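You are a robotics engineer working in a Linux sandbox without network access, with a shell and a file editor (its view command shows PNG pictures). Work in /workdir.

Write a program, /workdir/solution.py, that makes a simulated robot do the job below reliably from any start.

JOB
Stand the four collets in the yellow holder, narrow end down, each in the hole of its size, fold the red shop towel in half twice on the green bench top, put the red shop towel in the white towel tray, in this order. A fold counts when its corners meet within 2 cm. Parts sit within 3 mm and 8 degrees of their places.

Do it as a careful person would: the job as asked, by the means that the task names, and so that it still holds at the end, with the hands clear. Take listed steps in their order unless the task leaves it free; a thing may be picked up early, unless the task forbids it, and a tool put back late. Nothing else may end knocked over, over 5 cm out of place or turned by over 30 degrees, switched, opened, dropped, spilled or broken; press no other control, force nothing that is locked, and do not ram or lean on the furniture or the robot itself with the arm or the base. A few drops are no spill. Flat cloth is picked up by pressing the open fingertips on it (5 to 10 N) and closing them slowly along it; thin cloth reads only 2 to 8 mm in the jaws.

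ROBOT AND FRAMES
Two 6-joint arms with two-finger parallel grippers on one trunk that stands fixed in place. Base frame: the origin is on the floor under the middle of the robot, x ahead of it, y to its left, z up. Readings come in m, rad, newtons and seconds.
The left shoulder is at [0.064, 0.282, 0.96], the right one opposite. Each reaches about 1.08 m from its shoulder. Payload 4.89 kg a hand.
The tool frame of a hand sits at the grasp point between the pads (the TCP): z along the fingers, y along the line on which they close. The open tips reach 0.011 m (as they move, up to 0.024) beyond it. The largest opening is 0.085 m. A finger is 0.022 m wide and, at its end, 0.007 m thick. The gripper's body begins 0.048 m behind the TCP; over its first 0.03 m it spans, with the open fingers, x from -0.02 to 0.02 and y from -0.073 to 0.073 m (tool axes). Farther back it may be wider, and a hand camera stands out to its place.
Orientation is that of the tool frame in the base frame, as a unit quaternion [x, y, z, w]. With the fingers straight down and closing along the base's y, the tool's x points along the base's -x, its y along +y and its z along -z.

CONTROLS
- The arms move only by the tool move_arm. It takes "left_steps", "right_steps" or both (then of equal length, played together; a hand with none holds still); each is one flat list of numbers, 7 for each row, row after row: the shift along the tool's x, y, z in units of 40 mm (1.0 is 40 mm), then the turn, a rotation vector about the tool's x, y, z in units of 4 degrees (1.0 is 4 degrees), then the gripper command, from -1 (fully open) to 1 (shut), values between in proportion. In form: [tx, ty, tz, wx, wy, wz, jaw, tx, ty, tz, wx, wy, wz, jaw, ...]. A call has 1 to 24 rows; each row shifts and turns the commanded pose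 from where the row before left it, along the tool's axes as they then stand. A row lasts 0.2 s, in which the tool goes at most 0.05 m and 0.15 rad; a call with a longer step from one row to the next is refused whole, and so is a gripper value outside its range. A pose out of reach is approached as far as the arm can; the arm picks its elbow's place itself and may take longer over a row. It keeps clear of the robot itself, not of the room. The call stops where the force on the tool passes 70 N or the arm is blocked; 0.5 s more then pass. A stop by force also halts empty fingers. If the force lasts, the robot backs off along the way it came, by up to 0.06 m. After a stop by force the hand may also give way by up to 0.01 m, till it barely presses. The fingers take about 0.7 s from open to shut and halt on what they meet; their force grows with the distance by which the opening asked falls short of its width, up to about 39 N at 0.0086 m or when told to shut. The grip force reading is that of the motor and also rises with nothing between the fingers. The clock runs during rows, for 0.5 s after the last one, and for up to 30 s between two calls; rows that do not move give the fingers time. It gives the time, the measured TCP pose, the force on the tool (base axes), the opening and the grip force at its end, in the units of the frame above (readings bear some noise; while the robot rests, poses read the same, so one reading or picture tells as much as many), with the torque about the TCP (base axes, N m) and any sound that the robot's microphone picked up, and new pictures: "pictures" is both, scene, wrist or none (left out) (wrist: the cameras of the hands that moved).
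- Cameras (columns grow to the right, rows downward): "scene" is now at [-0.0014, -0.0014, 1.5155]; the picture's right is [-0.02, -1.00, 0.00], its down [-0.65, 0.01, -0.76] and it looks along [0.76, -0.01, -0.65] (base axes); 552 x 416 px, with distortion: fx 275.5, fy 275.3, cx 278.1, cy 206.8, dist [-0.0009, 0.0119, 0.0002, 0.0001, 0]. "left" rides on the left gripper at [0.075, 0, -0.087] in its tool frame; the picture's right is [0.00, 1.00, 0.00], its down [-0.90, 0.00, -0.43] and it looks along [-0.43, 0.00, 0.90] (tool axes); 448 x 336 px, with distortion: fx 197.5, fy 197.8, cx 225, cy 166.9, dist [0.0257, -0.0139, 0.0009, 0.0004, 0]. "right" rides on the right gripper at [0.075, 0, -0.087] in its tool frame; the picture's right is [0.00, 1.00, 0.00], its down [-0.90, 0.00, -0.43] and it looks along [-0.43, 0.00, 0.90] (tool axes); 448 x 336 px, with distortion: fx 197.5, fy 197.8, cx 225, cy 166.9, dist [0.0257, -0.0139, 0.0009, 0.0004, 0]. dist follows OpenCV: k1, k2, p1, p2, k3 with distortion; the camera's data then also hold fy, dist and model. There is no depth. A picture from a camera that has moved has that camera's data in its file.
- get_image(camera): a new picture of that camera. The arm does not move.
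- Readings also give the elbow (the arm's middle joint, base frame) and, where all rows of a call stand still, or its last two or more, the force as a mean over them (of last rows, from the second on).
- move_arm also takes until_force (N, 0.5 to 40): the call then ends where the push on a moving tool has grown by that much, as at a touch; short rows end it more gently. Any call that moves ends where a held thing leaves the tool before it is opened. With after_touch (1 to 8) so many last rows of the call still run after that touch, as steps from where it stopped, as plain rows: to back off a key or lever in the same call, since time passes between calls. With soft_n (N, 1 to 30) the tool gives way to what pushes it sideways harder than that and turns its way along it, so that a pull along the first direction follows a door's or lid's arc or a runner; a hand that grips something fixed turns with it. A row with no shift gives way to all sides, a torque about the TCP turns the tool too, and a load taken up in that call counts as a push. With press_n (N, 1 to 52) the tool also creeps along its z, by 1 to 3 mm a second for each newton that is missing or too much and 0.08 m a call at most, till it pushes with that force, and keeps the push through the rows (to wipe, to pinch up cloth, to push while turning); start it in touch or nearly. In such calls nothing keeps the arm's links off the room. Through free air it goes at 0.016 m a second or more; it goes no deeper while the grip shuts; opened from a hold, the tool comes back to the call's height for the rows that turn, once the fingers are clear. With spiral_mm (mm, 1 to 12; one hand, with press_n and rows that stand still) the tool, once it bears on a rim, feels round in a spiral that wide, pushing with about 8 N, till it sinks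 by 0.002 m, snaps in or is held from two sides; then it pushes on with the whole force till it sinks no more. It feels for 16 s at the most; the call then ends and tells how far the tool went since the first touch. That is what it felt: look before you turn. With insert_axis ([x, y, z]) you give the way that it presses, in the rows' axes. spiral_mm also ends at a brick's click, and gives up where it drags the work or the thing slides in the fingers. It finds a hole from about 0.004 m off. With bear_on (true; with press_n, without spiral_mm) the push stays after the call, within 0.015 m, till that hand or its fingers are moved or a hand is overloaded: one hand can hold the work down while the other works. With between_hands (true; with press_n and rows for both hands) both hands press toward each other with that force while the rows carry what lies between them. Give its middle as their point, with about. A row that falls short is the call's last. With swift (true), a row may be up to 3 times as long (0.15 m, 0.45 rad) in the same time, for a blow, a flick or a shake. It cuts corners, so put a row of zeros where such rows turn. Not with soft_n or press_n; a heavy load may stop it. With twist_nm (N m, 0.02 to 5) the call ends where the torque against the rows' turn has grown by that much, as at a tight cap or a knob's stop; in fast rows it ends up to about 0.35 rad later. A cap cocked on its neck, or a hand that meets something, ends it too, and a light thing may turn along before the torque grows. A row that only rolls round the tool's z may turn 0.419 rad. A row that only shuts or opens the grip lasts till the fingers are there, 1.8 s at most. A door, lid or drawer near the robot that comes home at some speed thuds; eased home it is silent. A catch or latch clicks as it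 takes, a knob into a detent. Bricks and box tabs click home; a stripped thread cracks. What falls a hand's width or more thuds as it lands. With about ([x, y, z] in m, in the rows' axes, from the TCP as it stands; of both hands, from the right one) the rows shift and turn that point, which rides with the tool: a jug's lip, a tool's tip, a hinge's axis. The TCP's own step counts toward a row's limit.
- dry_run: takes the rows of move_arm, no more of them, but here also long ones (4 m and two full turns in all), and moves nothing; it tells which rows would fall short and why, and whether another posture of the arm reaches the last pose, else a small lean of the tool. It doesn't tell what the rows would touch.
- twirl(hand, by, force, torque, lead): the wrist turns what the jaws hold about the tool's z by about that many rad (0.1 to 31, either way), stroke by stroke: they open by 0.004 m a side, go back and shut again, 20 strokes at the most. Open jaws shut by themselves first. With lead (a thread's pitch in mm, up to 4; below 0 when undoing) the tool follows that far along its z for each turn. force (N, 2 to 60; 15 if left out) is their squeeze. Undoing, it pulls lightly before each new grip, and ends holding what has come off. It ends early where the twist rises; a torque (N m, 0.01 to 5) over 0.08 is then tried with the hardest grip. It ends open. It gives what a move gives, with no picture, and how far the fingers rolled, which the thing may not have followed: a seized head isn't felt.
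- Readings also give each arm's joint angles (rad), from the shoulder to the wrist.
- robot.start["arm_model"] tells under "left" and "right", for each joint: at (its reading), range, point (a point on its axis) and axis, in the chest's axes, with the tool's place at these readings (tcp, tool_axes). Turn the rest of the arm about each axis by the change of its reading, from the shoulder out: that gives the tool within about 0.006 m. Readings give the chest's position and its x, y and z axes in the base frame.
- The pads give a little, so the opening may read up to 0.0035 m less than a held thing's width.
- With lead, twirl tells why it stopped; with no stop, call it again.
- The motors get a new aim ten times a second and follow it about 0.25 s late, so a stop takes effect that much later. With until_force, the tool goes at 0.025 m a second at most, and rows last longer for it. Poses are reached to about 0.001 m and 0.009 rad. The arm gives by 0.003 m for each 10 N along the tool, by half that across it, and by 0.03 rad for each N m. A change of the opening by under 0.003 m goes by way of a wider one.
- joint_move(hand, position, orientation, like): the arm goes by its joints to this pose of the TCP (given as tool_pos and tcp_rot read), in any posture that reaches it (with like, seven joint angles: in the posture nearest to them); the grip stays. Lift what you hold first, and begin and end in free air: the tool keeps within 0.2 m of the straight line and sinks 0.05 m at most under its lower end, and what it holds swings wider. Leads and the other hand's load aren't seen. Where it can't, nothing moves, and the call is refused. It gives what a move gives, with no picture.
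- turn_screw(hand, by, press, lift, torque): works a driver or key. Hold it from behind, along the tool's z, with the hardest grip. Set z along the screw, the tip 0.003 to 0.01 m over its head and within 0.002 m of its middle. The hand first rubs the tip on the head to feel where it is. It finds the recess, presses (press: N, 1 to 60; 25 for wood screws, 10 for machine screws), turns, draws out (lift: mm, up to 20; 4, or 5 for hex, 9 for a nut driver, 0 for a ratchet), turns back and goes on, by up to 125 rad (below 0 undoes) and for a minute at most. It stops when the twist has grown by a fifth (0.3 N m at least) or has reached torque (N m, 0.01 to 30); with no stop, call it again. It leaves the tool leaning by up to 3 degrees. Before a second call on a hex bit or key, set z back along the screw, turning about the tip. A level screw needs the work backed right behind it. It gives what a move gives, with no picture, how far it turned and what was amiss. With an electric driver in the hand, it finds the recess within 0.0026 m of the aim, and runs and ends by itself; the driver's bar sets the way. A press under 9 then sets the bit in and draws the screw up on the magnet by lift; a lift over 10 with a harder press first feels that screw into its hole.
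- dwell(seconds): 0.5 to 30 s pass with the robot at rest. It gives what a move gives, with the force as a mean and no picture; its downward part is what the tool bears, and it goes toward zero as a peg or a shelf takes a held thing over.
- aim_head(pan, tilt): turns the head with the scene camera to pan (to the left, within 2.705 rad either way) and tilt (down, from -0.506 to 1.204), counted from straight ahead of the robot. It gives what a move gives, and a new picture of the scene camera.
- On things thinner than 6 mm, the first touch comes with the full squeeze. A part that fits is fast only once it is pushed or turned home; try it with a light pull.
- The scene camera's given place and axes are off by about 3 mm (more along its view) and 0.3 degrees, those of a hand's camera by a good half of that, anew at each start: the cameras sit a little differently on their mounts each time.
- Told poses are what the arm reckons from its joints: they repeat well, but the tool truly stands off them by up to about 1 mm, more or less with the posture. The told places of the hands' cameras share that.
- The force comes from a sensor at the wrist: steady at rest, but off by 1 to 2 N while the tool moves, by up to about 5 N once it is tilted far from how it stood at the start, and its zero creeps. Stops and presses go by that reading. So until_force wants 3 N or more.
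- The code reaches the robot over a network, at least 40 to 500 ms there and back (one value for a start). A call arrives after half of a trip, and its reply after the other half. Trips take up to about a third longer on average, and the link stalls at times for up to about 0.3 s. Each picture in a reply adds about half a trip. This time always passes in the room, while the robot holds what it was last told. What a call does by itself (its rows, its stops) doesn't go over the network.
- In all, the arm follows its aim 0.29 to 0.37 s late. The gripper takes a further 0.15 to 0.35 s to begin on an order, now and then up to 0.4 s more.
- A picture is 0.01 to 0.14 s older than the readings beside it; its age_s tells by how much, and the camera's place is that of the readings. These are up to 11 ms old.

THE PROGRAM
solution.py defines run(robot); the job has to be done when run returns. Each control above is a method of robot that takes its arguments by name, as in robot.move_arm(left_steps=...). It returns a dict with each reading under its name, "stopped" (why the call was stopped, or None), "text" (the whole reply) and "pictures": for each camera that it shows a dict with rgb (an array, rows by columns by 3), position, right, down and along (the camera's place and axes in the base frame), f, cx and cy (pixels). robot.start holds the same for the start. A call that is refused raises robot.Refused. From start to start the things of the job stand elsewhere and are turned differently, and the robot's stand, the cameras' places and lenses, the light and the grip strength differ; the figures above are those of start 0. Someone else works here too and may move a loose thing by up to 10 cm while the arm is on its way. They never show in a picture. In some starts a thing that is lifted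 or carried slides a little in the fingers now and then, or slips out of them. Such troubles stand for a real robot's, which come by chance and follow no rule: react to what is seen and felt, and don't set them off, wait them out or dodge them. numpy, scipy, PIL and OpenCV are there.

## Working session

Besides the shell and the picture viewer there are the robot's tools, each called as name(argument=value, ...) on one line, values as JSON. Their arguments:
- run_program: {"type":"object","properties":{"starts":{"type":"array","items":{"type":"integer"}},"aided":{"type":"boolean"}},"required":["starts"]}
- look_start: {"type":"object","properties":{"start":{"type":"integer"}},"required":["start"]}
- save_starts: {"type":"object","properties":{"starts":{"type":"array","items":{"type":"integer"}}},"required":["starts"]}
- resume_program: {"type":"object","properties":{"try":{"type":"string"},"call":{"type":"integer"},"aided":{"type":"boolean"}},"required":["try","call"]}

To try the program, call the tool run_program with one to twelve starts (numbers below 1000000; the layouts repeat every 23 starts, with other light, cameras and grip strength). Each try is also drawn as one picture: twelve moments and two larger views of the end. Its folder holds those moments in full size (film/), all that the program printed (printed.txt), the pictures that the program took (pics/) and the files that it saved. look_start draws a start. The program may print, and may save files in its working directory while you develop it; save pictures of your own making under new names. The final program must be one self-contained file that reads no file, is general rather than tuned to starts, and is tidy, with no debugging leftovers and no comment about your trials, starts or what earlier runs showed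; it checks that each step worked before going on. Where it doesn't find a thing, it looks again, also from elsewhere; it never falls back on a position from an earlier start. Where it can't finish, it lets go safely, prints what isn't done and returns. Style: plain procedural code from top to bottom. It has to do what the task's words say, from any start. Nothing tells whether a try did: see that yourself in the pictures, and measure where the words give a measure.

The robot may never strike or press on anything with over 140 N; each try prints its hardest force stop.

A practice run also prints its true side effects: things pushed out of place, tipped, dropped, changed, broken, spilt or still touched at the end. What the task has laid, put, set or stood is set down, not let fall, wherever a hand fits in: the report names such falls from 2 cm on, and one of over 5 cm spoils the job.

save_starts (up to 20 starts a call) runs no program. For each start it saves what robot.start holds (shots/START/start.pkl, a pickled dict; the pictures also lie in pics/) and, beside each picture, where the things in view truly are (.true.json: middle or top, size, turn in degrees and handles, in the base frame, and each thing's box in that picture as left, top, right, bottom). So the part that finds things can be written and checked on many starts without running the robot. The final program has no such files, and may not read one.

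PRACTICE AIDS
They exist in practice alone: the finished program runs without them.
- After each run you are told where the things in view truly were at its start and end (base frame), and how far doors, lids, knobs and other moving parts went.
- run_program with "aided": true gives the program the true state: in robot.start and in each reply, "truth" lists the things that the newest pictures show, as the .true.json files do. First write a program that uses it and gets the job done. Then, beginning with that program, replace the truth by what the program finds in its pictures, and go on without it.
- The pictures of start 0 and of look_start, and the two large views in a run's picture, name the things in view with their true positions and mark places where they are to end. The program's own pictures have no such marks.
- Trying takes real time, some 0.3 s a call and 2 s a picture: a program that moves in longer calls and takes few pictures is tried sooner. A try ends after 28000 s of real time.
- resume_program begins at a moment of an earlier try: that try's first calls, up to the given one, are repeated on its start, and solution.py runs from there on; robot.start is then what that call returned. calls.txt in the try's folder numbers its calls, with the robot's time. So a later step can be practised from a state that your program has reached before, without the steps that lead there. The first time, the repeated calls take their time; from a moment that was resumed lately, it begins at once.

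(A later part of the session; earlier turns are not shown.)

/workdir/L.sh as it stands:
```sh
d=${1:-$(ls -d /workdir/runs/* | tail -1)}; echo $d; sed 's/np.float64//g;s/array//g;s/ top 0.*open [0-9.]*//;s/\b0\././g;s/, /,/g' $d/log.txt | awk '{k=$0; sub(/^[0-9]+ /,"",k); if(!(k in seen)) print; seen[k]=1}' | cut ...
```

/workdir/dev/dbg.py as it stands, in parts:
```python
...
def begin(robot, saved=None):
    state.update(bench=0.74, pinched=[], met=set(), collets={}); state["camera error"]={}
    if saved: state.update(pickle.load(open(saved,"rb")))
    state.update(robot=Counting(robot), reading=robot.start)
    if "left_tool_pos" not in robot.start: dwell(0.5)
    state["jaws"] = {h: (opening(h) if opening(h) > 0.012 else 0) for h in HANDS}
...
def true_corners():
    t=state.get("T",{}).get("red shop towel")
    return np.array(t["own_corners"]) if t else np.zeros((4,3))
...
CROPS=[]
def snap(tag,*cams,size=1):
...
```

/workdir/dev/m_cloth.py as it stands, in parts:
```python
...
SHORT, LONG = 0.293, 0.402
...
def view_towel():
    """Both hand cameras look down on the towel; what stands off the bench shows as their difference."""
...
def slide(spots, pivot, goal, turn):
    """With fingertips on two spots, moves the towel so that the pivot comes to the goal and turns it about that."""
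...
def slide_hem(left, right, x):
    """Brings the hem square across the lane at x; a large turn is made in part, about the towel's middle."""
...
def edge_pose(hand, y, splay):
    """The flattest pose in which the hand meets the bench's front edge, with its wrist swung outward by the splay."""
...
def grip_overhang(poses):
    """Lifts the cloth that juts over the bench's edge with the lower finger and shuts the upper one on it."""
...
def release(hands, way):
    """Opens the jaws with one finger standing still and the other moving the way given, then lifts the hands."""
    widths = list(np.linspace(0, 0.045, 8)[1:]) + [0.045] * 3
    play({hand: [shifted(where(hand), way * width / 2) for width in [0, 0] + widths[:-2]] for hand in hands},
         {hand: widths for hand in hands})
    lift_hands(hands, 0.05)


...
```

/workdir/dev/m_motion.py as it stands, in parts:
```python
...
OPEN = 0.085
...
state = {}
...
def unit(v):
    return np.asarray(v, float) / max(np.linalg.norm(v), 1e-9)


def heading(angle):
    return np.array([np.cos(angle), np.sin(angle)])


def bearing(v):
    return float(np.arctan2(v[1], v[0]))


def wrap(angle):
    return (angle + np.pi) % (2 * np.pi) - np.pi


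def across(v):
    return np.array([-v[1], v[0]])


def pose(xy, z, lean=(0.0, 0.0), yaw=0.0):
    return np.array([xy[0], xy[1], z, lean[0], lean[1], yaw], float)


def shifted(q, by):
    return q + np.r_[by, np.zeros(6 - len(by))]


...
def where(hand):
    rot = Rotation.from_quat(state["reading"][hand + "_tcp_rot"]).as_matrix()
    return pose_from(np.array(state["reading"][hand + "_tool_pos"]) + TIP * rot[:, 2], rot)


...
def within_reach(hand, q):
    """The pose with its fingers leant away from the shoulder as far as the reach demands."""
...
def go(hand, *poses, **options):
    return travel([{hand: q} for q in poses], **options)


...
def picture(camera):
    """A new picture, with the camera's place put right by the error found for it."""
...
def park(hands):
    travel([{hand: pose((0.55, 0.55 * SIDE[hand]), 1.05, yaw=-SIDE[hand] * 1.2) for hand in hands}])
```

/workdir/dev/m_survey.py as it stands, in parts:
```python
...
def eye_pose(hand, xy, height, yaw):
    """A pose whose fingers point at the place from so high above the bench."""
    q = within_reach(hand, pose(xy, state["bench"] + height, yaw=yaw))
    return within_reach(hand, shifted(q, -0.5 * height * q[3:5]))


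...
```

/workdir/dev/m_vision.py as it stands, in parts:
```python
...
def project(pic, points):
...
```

View /workdir/v/a.png

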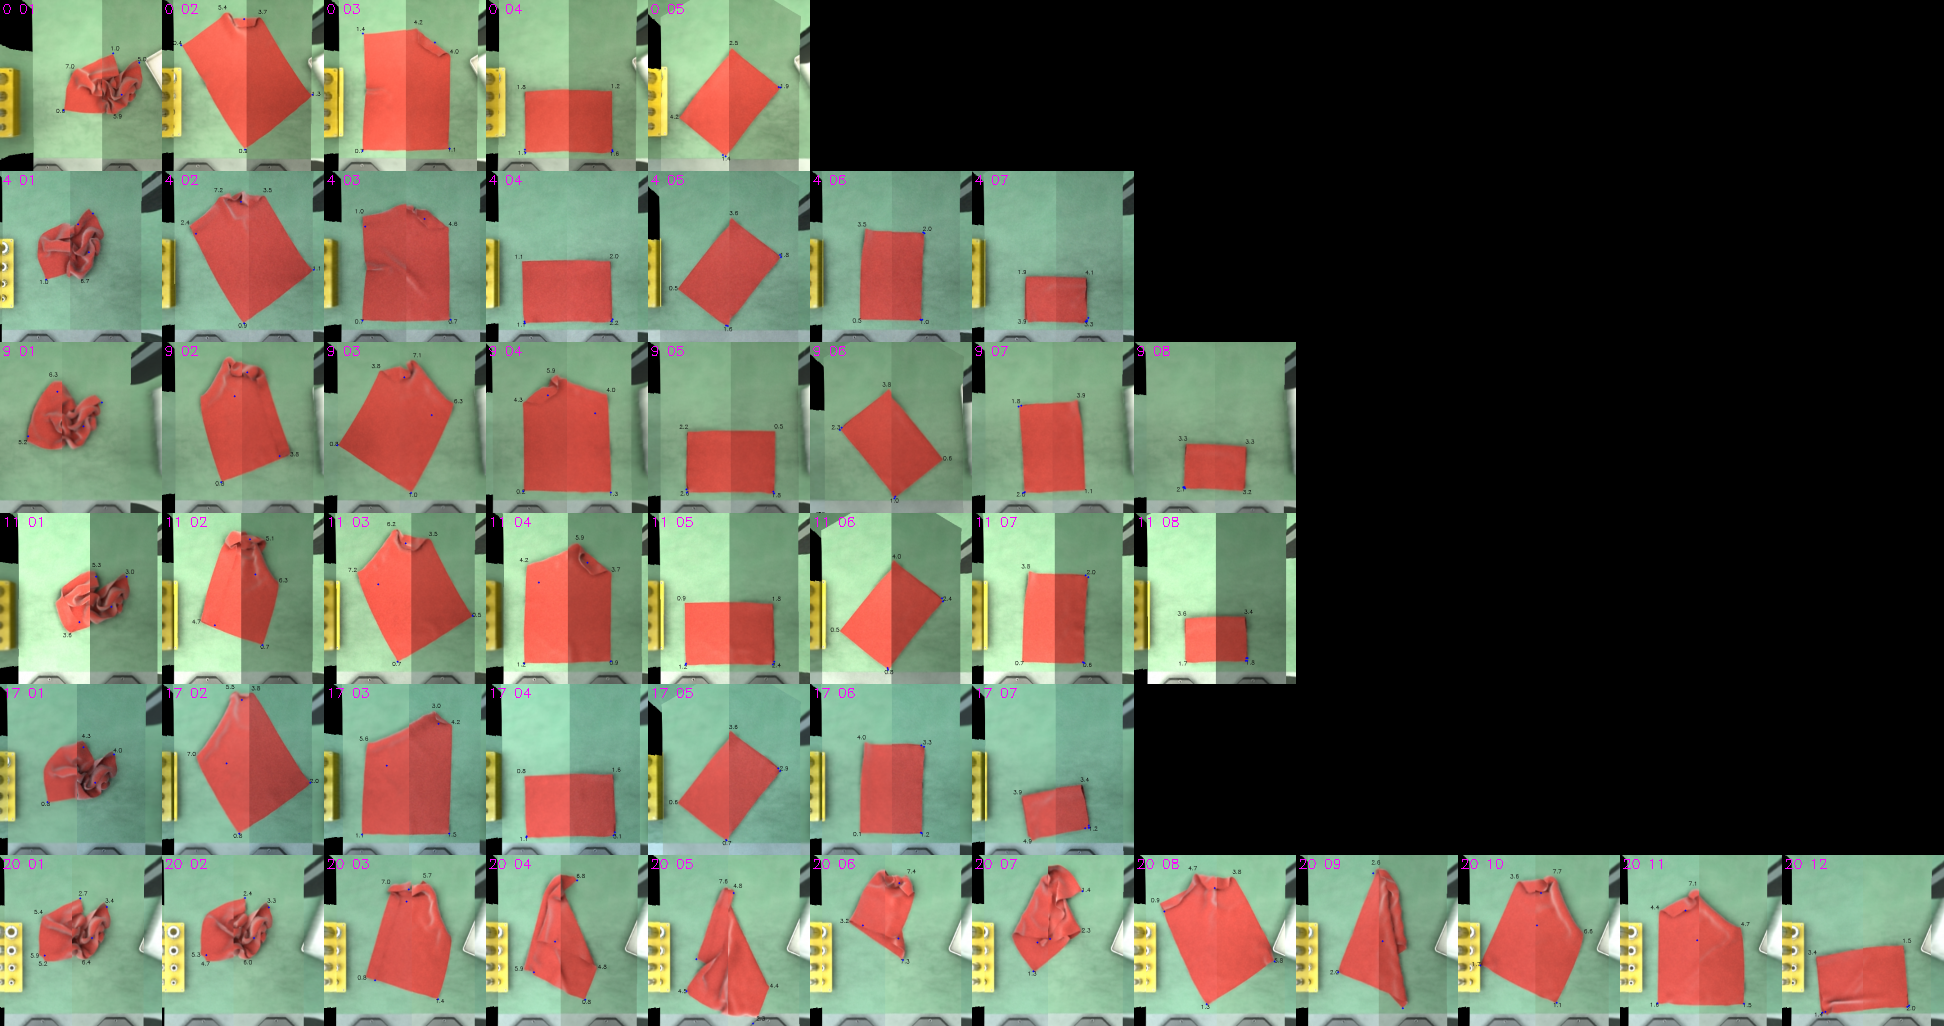

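```bash
cd /workdir; sh L.sh runs/033_start17 130 | tail -15; sh L.sh runs/033_start20 130 | tail -15; sh L.sh runs/033_start20 130 | sed -n 4,30p | cut -c1-110; python3 - <<'E'
import cv2,numpy as np
ims=[cv2.imread(f'/workdir/runs/033_start{s}/crops.png') for s in (17,4,20)]
cv2.imwrite('/workdir/v/a.png',np.vstack(ims))
E
```

```text
355 VIEW 06 call 162 area .52 [300. 211.] 932,-214,1 644,-206,3 646,-203,1 937,-204,3 d 11 4 288 291 286 293
369 slide [-.06  -.001] .0074 .025 [.0030 .0039]
383    T jaws 878,-210,1 585,-205,9 589,-204,6 883,-201,3 d 10 5 293 294 289 298
386 gripped [[ .605 -.016  .744  1.451] .0024 [ .606 -.192  .744  1.269] .0024]
391    T fold 543,-206,-239 540,-205,60 539,-204,58 523,-197,-237 d 22 2 299 296 297 298
396    T fold 662,-222,6 891,-205,99 890,-204,97 655,-208,2 d 16 2 248 254 246 255
400    T fold 663,-222,5 761,-206,135 760,-205,133 656,-208,2 d 16 2 164 167 161 169
400  tip [ .645 -.003] [ .635 -.021] 3.9357
400  tip [ .645 -.206] [ .663 -.225] 3.2332
400    T target 663,-222,5 761,-206,135 760,-205,133 656,-208,2 d 16 2 164 167 161 169
407   !! None [.008 .004] [[ .661 -.035  .754  .012 -.045 -1.426] [ .684 -.207  .75  -.001  .038  1.707]] gap .087
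407    T down 668,-221,8 686,-220,30 685,-219,28 660,-207,8 d 16 2 28 34 26 36
413   !! None [.008 .004] [[ .637 -.036  .746  .006 -.039 -1.426] [ .662 -.21   .746 -.007  .038  1.707]] gap .087
415    T free 669,-223,1 662,-224,7 662,-223,5 660,-210,2 d 16 2 9 13 8 15
419 VIEW 07 call 197 area .26 [213. 151.] 669,-223,1 662,-224,7 662,-223,5 660,-210,2 d 16 2 9 13 8 15
729 slide [-.069 -.071] .4666 .025 [.0013 .0007]
735 VIEW 11 call 298 area .78 [382. 290.] 647,165,1 645,-123,7 857,33,1 956,72,2 d 323 263 288 106 248 367
750 slide [-.063 -.003] .0100 .025 [.0012 .0008]
767    T jaws 585,162,5 588,-125,11 814,32,1 898,78,2 d 324 275 287 96 263 371
770 gripped [[.605 .148 .744 1.322] .0019 [ .604 -.111  .745  1.404] .0019]
776    T fold 538,162,60 539,-126,60 543,-125,-356 545,151,-347 d 407 416 288 276 505 492
781    T fold 993,162,100 991,-125,98 639,-130,1 647,157,11 d 357 365 287 287 469 453
786    T fold 800,161,187 801,-126,187 639,-130,1 647,157,11 d 233 247 287 287 381 367
786  tip [.644 .162] [.643 .157] 3.0312
786  tip [ .644 -.125] [ .64  -.129] .6886
786    T target 800,161,187 801,-126,187 639,-130,1 647,157,11 d 233 247 287 287 381 367
794    T down 667,157,26 664,-130,30 637,-130,1 640,152,11 d 31 40 287 282 290 284
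801    T free 619,145,27 635,-128,12 640,-134,1 616,156,11 d 20 13 274 291 281 285
804 VIEW 12 call 334 area .50 [297. 210.] 619,145,27 635,-128,12 640,-134,1 616,156,11 d 20 13 274 291 281 285
818 slide [ .074 -.002] .9 .025 [.0019 .0015]
35 lane .0182 .609 .7407
45 holes [[.722 .25 ] [.875 .25 ] [.724 .249] [.877 .25 ]]
53 pick tiny [.693 .492 .756] .0 .0 .0 .0078 .0071
57  bore tiny .5708 [.001 .001 .   ] .0
60  bore tiny .7256 [. . .] .0
66  grip .0209 21.4 [.  .3 .5]
74  down [ .     .    -.     .005  .001 -.004] [.  .2 1.3] .0209
79  bore tiny .5540 [. . .] .0
79 pick small [.895 .324 .758] .1047 -1.0471 .0 .0085 .009
82  bore small .6091 [ .001 -.001  .   ] .0
85  bore small .6806 [ . -.  .] .0
91  grip .0251 21.6 [ .4 -.3  . ]
93   !! stopped in row 8 left hand: the held thing left the tool; the commanded p [.109] [[ .863  .305  .784  
114  bore small .1036 [-.015  .003  .   ] .4166
114  bore small .0530 [.002 .007 .   ] .0
114  bore small .0536 [ .017 -.024  .   ] .0
114  fit small .2948 {'small': .2948 [.947 .28  .755] [.945 .316 .081]}
114 right small [.947 .28  .755] [.945 .316 .081] 5.8732 .3224 1.4894 .0085 .013 [.848 .547 .741 .039 .    .  
127  grip .0255 21.7 [.6 .1 .1]
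161  bore small .0628 [.006 .015 .   ] .0
161  bore small .0573 [-.011 -.013  .   ] .0
161  bore small .0820 [ .    -.021  .   ] .0
161  fit small .2907 {'small': .2907 [.84  .547 .755] [ .993 -.055  .101]}
161 right small [.84  .547 .755] [ .993 -.055  .101] 3.1888 2.75 -1.0641 .0085 .0106 [ .839  .538  .761 -.    
174  grip .0251 21.7 [ .7 -.2  .8]
204 pick small [.837 .543 .758] .0 .0 .0 .0085 .009
209  bore small .5841 [.001 .    .   ] .0
```

View /workdir/v/a.png

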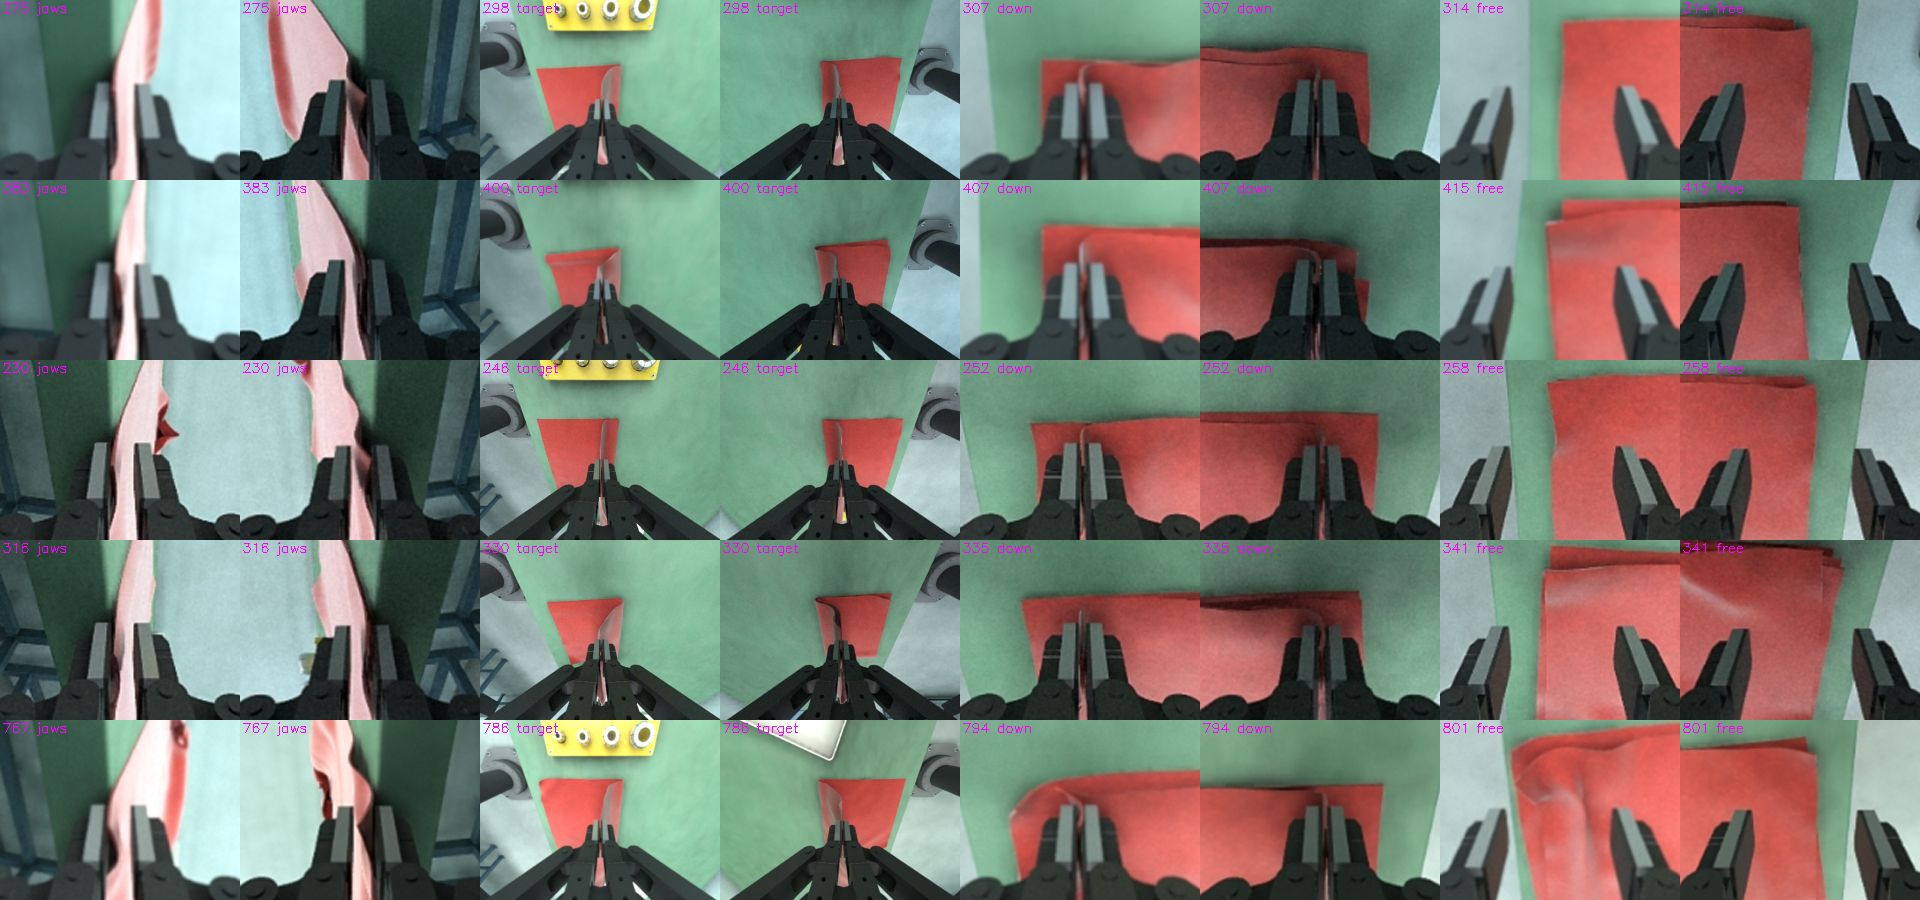

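```bash
cd /workdir; for s in 4 9 11; do echo $s; grep "T jaws\|T target\|T free\|VIEW" runs/033_start$s/log.txt | tail -9 | sed 's/^[0-9]* *\(T [a-z]*\|VIEW\).* d /\1 /' | tr '\n' '|'; echo; done
cat > dev/e18.py <<'E'
def shot(tag):
    snap(tag,"right",size=2)
    pic=picture("left"); q=where("right"); u,v=project(pic,np.r_[state["tray"]["middle"],0.8]).astype(int)
    u=np.clip(u,80,448-80); v=np.clip(v,60,336-60)
    im=cv2.resize(np.asarray(pic["rgb"])[v-60:v+60,u-80:u+80,::-1],(240,180),interpolation=cv2.INTER_CUBIC); CROPS.append(im)
    c=CROPS+[CROPS[0]*0]*(-len(CROPS)%8)
    cv2.imwrite("crops.png",np.vstack([np.hstack(c[i:i+8]) for i in range(0,len(c),8)]))
def lay(way,length,bite,extra,lean_end):
    tray=state["tray"]; floor=state["bench"]+0.004
    def at(s,h,lean): return within_reach("right",pose(tray["middle"]+s*way,floor+h,-lean*way,bearing(-way)+np.pi/2))
    free=length-bite
    q=where("right")
    go("right",shifted(q,[0.02,0,0.05]),pose(q[:2]+[0.6*free,0],floor+0.7*free,(0.5,0),np.pi/2),pose(q[:2]+[0.8*free,0],floor+free+0.05,(0.1,0),np.pi/2),step=0.015)
    go("right",at(-length/2-extra,free+0.05,0.1),step=0.02,rest=3)
    d=unit(tray["middle"]-[0.8,state["lane"]+0.05])
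    go("left",within_reach("left",pose(tray["middle"]-0.36*d,0.92,0.9*d,bearing(d)+np.pi*0.85)),width=OPEN)
    shot("hang")
    go("right",at(-length/2-extra,free+0.012,0.1),at(-length/2-extra+0.04,free-0.005,0.3),at(-length/2+0.6*free,0.5*free,0.6),step=0.01)
    shot("half")
    go("right",at(length/2-bite-0.008,0.035,lean_end),at(length/2-bite,0.008,lean_end),step=0.008)
    shot("down")
    release(["right"],-way)
    shot("free")
    go("right",eye_pose("right",tray["middle"],0.16,bearing(tray["axis"])+np.pi/2),width=OPEN,rest=1)
    shot("end")
def run(robot):
    begin(robot,SAVED)
    view=view_towel(); C=true_corners()[:,:2].mean(0)
    mid=view["box"]["middle"]; front,lane=state["front"],state["lane"]
    if MODE=="corner":
        turn=wrap(np.pi-bearing(C-mid)); L=np.hypot(SHORT,LONG)/2
        slide([mid+s*0.06*heading(np.pi/2-turn/2) for s in (1,-1)],mid,np.array([front+L/2-0.032,lane]),turn)
        way=-heading(bearing(state["tray"]["axis"])+np.sign(C[1]-mid[1])*-0.63); bite=0.03; extra=0.0
    else:
        ax=view["box"]["axis"]*np.sign(view["box"]["axis"][1]); L=SHORT/2
        slide_hem(mid+ax*LONG/4+across(ax)*L/2,mid-ax*LONG/4+across(ax)*L/2,front-0.024)
        way=-state["tray"]["axis"]; bite=0.022; extra=0.04
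    park(["left"])
    grip_overhang({"right":edge_pose("right",lane,0)})
    lay(way,L,bite,extra,0.8)
E
cat > ex.sh <<'E'
# ex.sh exp.py 'python lines'
echo "$2" > /workdir/dev/par.py; sh /workdir/mk.sh par.py $1
E
cat mk.sh; sh ex.sh e18.py 'SAVED="/workdir/runs/033_start11/state_08.pkl"; MODE="corner"'; tail -2 runs/033_start11/calls.txt
```

```text
4
T target 240 245 288 295 379 380|T free 7 6 289 295 291 293|VIEW 7 6 289 295 291 293|VIEW 7 6 290 296 292 294|VIEW 6 6 288 292 288 292|T jaws 7 5 293 295 291 297|T target 17 5 162 147 162 148|T free 9 15 11 5 12 12|VIEW 9 15 11 5 12 12|
9
T target 244 232 286 290 381 366|T free 7 12 289 291 288 292|VIEW 7 12 289 291 288 292|VIEW 7 11 291 292 288 294|VIEW 8 11 288 288 286 291|T jaws 8 11 291 294 289 296|T target 6 10 163 168 167 165|T free 6 4 5 4 8 4|VIEW 6 4 5 4 8 4|
11
T target 241 247 287 291 378 379|T free 10 5 291 294 289 296|VIEW 10 5 291 294 289 296|VIEW 11 5 293 295 290 298|VIEW 11 6 287 290 285 293|T jaws 11 7 293 295 289 299|T target 5 5 168 163 166 165|T free 5 5 11 8 10 10|VIEW 5 5 11 8 10 10|
cd /workdir/dev; cat m_motion.py m_vision.py m_parts.py m_survey.py m_collets.py m_outline.py m_cloth.py dbg.py "$@" > ../solution.py; python3 -m py_compile ../solution.py
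216 417.7 s get_image
217 417.9 s get_image
```

resume_program(try="033_start11", call=215, aided=true)

```text
start 11: the program ran to its end; ended at 486 s after 36 calls; force stops 0; side effects: none; picture: runs/034_start11/film.png
truly, at the start (base frame, m): large collet middle [0.909, 0.33, 0.763], turned 59.0 degrees; medium collet middle [0.836, 0.376, 0.76], turned 121.0 degrees; small collet middle [0.801, 0.317, 0.757], turned 170.0 degrees; tiny collet middle [0.668, 0.4, 0.756], turned -8.0 degrees; red shop towel middle [0.848, -0.044, 0.757], its own corners [[0.829, -0.102, 0.741], [0.929, -0.153, 0.776], [0.929, -0.051, 0.741], [0.777, 0.004, 0.744]], 29% lying open; green bench top top [0.97, -0.05, 0.74], turned -90.0 degrees; white towel tray top [0.918, -0.455, 0.744], turned -66.0 degrees
truly, at the end (base frame, m): large collet middle [0.876, 0.25, 0.769], turned 29.0 degrees; medium collet middle [0.819, 0.251, 0.766], turned 166.0 degrees; small collet middle [0.769, 0.251, 0.763], turned -70.0 degrees; tiny collet middle [0.722, 0.251, 0.762], turned -42.0 degrees; red shop towel middle [0.928, -0.44, 0.751], its own corners [[0.87, -0.553, 0.745], [0.862, -0.533, 0.755], [0.857, -0.532, 0.748], [0.865, -0.542, 0.747]], 26% lying open; green bench top top [0.97, -0.05, 0.74], turned -90.0 degrees; white towel tray top [0.918, -0.455, 0.744], turned -66.0 degrees; white towel tray middle [0.918, -0.455, 0.755], turned -66.0 degrees
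```

```bash
cd /workdir; sh L.sh "" 130; cp runs/034_start11/crops.png /tmp/c1.png; sh ex.sh e18.py 'SAVED="/workdir/runs/033_start11/state_08.pkl"; MODE="edge"'
```

```text
/workdir/runs/034_start11
419 VIEW 01 call 3 area .27 [209. 155.] 657,-110,1 648,-108,7 649,-104,4 657,-105,3 d 5 5 11 8 10 10
432 slide [-.019  .001] -.9831 .025 [.0057 .0049]
449    T jaws 581,-11,4 577,-2,11 580,-1,7 583,-8,5 d 4 5 12 8 10 10
451 gripped [[ .604 -.004  .744  1.447] .004]
469    T hang 981,-352,298 973,-345,298 972,-345,295 979,-349,292 d 7 3 11 9 12 9
475    T half 915,-476,133 906,-470,136 905,-468,133 911,-471,130 d 7 4 11 7 13 8
478   !! None [.065] [[ .889 -.502  .806  .368  .626  2.602]] gap .383
478    T down 888,-522,84 879,-516,87 878,-514,84 885,-516,81 d 7 4 11 8 13 8
482    T free 870,-553,5 862,-533,15 857,-532,8 865,-542,7 d 12 9 24 13 25 12
486    T end 870,-553,5 862,-533,15 857,-532,8 865,-542,7 d 12 9 24 13 25 12
```

resume_program(try="033_start11", call=215, aided=true)

```text
start 11: the program ran to its end; ended at 483 s after 37 calls; force stops 0; side effects: none; picture: runs/035_start11/film.png
truly, at the start (base frame, m): large collet middle [0.909, 0.33, 0.763], turned 59.0 degrees; medium collet middle [0.836, 0.376, 0.76], turned 121.0 degrees; small collet middle [0.801, 0.317, 0.757], turned 170.0 degrees; tiny collet middle [0.668, 0.4, 0.756], turned -8.0 degrees; red shop towel middle [0.848, -0.044, 0.757], its own corners [[0.829, -0.102, 0.741], [0.929, -0.153, 0.776], [0.929, -0.051, 0.741], [0.777, 0.004, 0.744]], 29% lying open; green bench top top [0.97, -0.05, 0.74], turned -90.0 degrees; white towel tray top [0.918, -0.455, 0.744], turned -66.0 degrees
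truly, at the end (base frame, m): large collet middle [0.876, 0.25, 0.769], turned 29.0 degrees; medium collet middle [0.819, 0.251, 0.766], turned 166.0 degrees; small collet middle [0.769, 0.251, 0.763], turned -70.0 degrees; tiny collet middle [0.722, 0.251, 0.762], turned -42.0 degrees; red shop towel middle [0.929, -0.452, 0.748], its own corners [[0.906, -0.571, 0.745], [0.908, -0.57, 0.754], [0.9, -0.568, 0.748], [0.904, -0.566, 0.747]], 27% lying open; green bench top top [0.97, -0.05, 0.74], turned -90.0 degrees; white towel tray top [0.926, -0.453, 0.744], turned -66.0 degrees; white towel tray middle [0.926, -0.453, 0.755], turned -66.0 degrees
```

```bash
cd /workdir; sh L.sh "" 130; cat > cr.sh <<'E'
# cr.sh dirs... : stack their crops
python3 - "$@" <<'P'
import cv2,numpy as np,sys,glob
cv2.imwrite('/workdir/v/a.png',np.vstack([cv2.imread(f) for a in sys.argv[1:] for f in sorted(glob.glob(f'/workdir/runs/{a}/crops.png' if '_' in a else f'/workdir/runs/{a}*/crops.png'))]))
P
E
sh cr.sh 034 035
```

```text
/workdir/runs/035_start11
419 VIEW 01 call 3 area .27 [209. 154.] 657,-110,1 648,-108,7 649,-104,4 657,-105,3 d 5 5 11 8 10 10
430 slide [-.063  .003] -.0202 .025 [.0052 .0057]
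446    T jaws 593,-107,-1 584,-105,3 585,-101,0 593,-102,0 d 5 5 10 8 10 10
448 gripped [[ .604 -.003  .744  1.445] .004]
467    T hang 959,-425,145 1008,-500,185 1003,-495,186 990,-478,161 d 63 7 98 33 92 37
472    T half 902,-534,22 916,-540,38 906,-536,40 905,-529,29 d 9 11 22 13 19 18
475    T down 897,-572,5 900,-572,13 892,-569,11 895,-566,8 d 7 9 9 5 8 9
480    T free 906,-571,5 908,-570,14 900,-568,8 904,-566,7 d 6 10 9 5 7 9
483    T end 906,-571,5 908,-570,14 900,-568,8 904,-566,7 d 6 10 9 5 7 9
```

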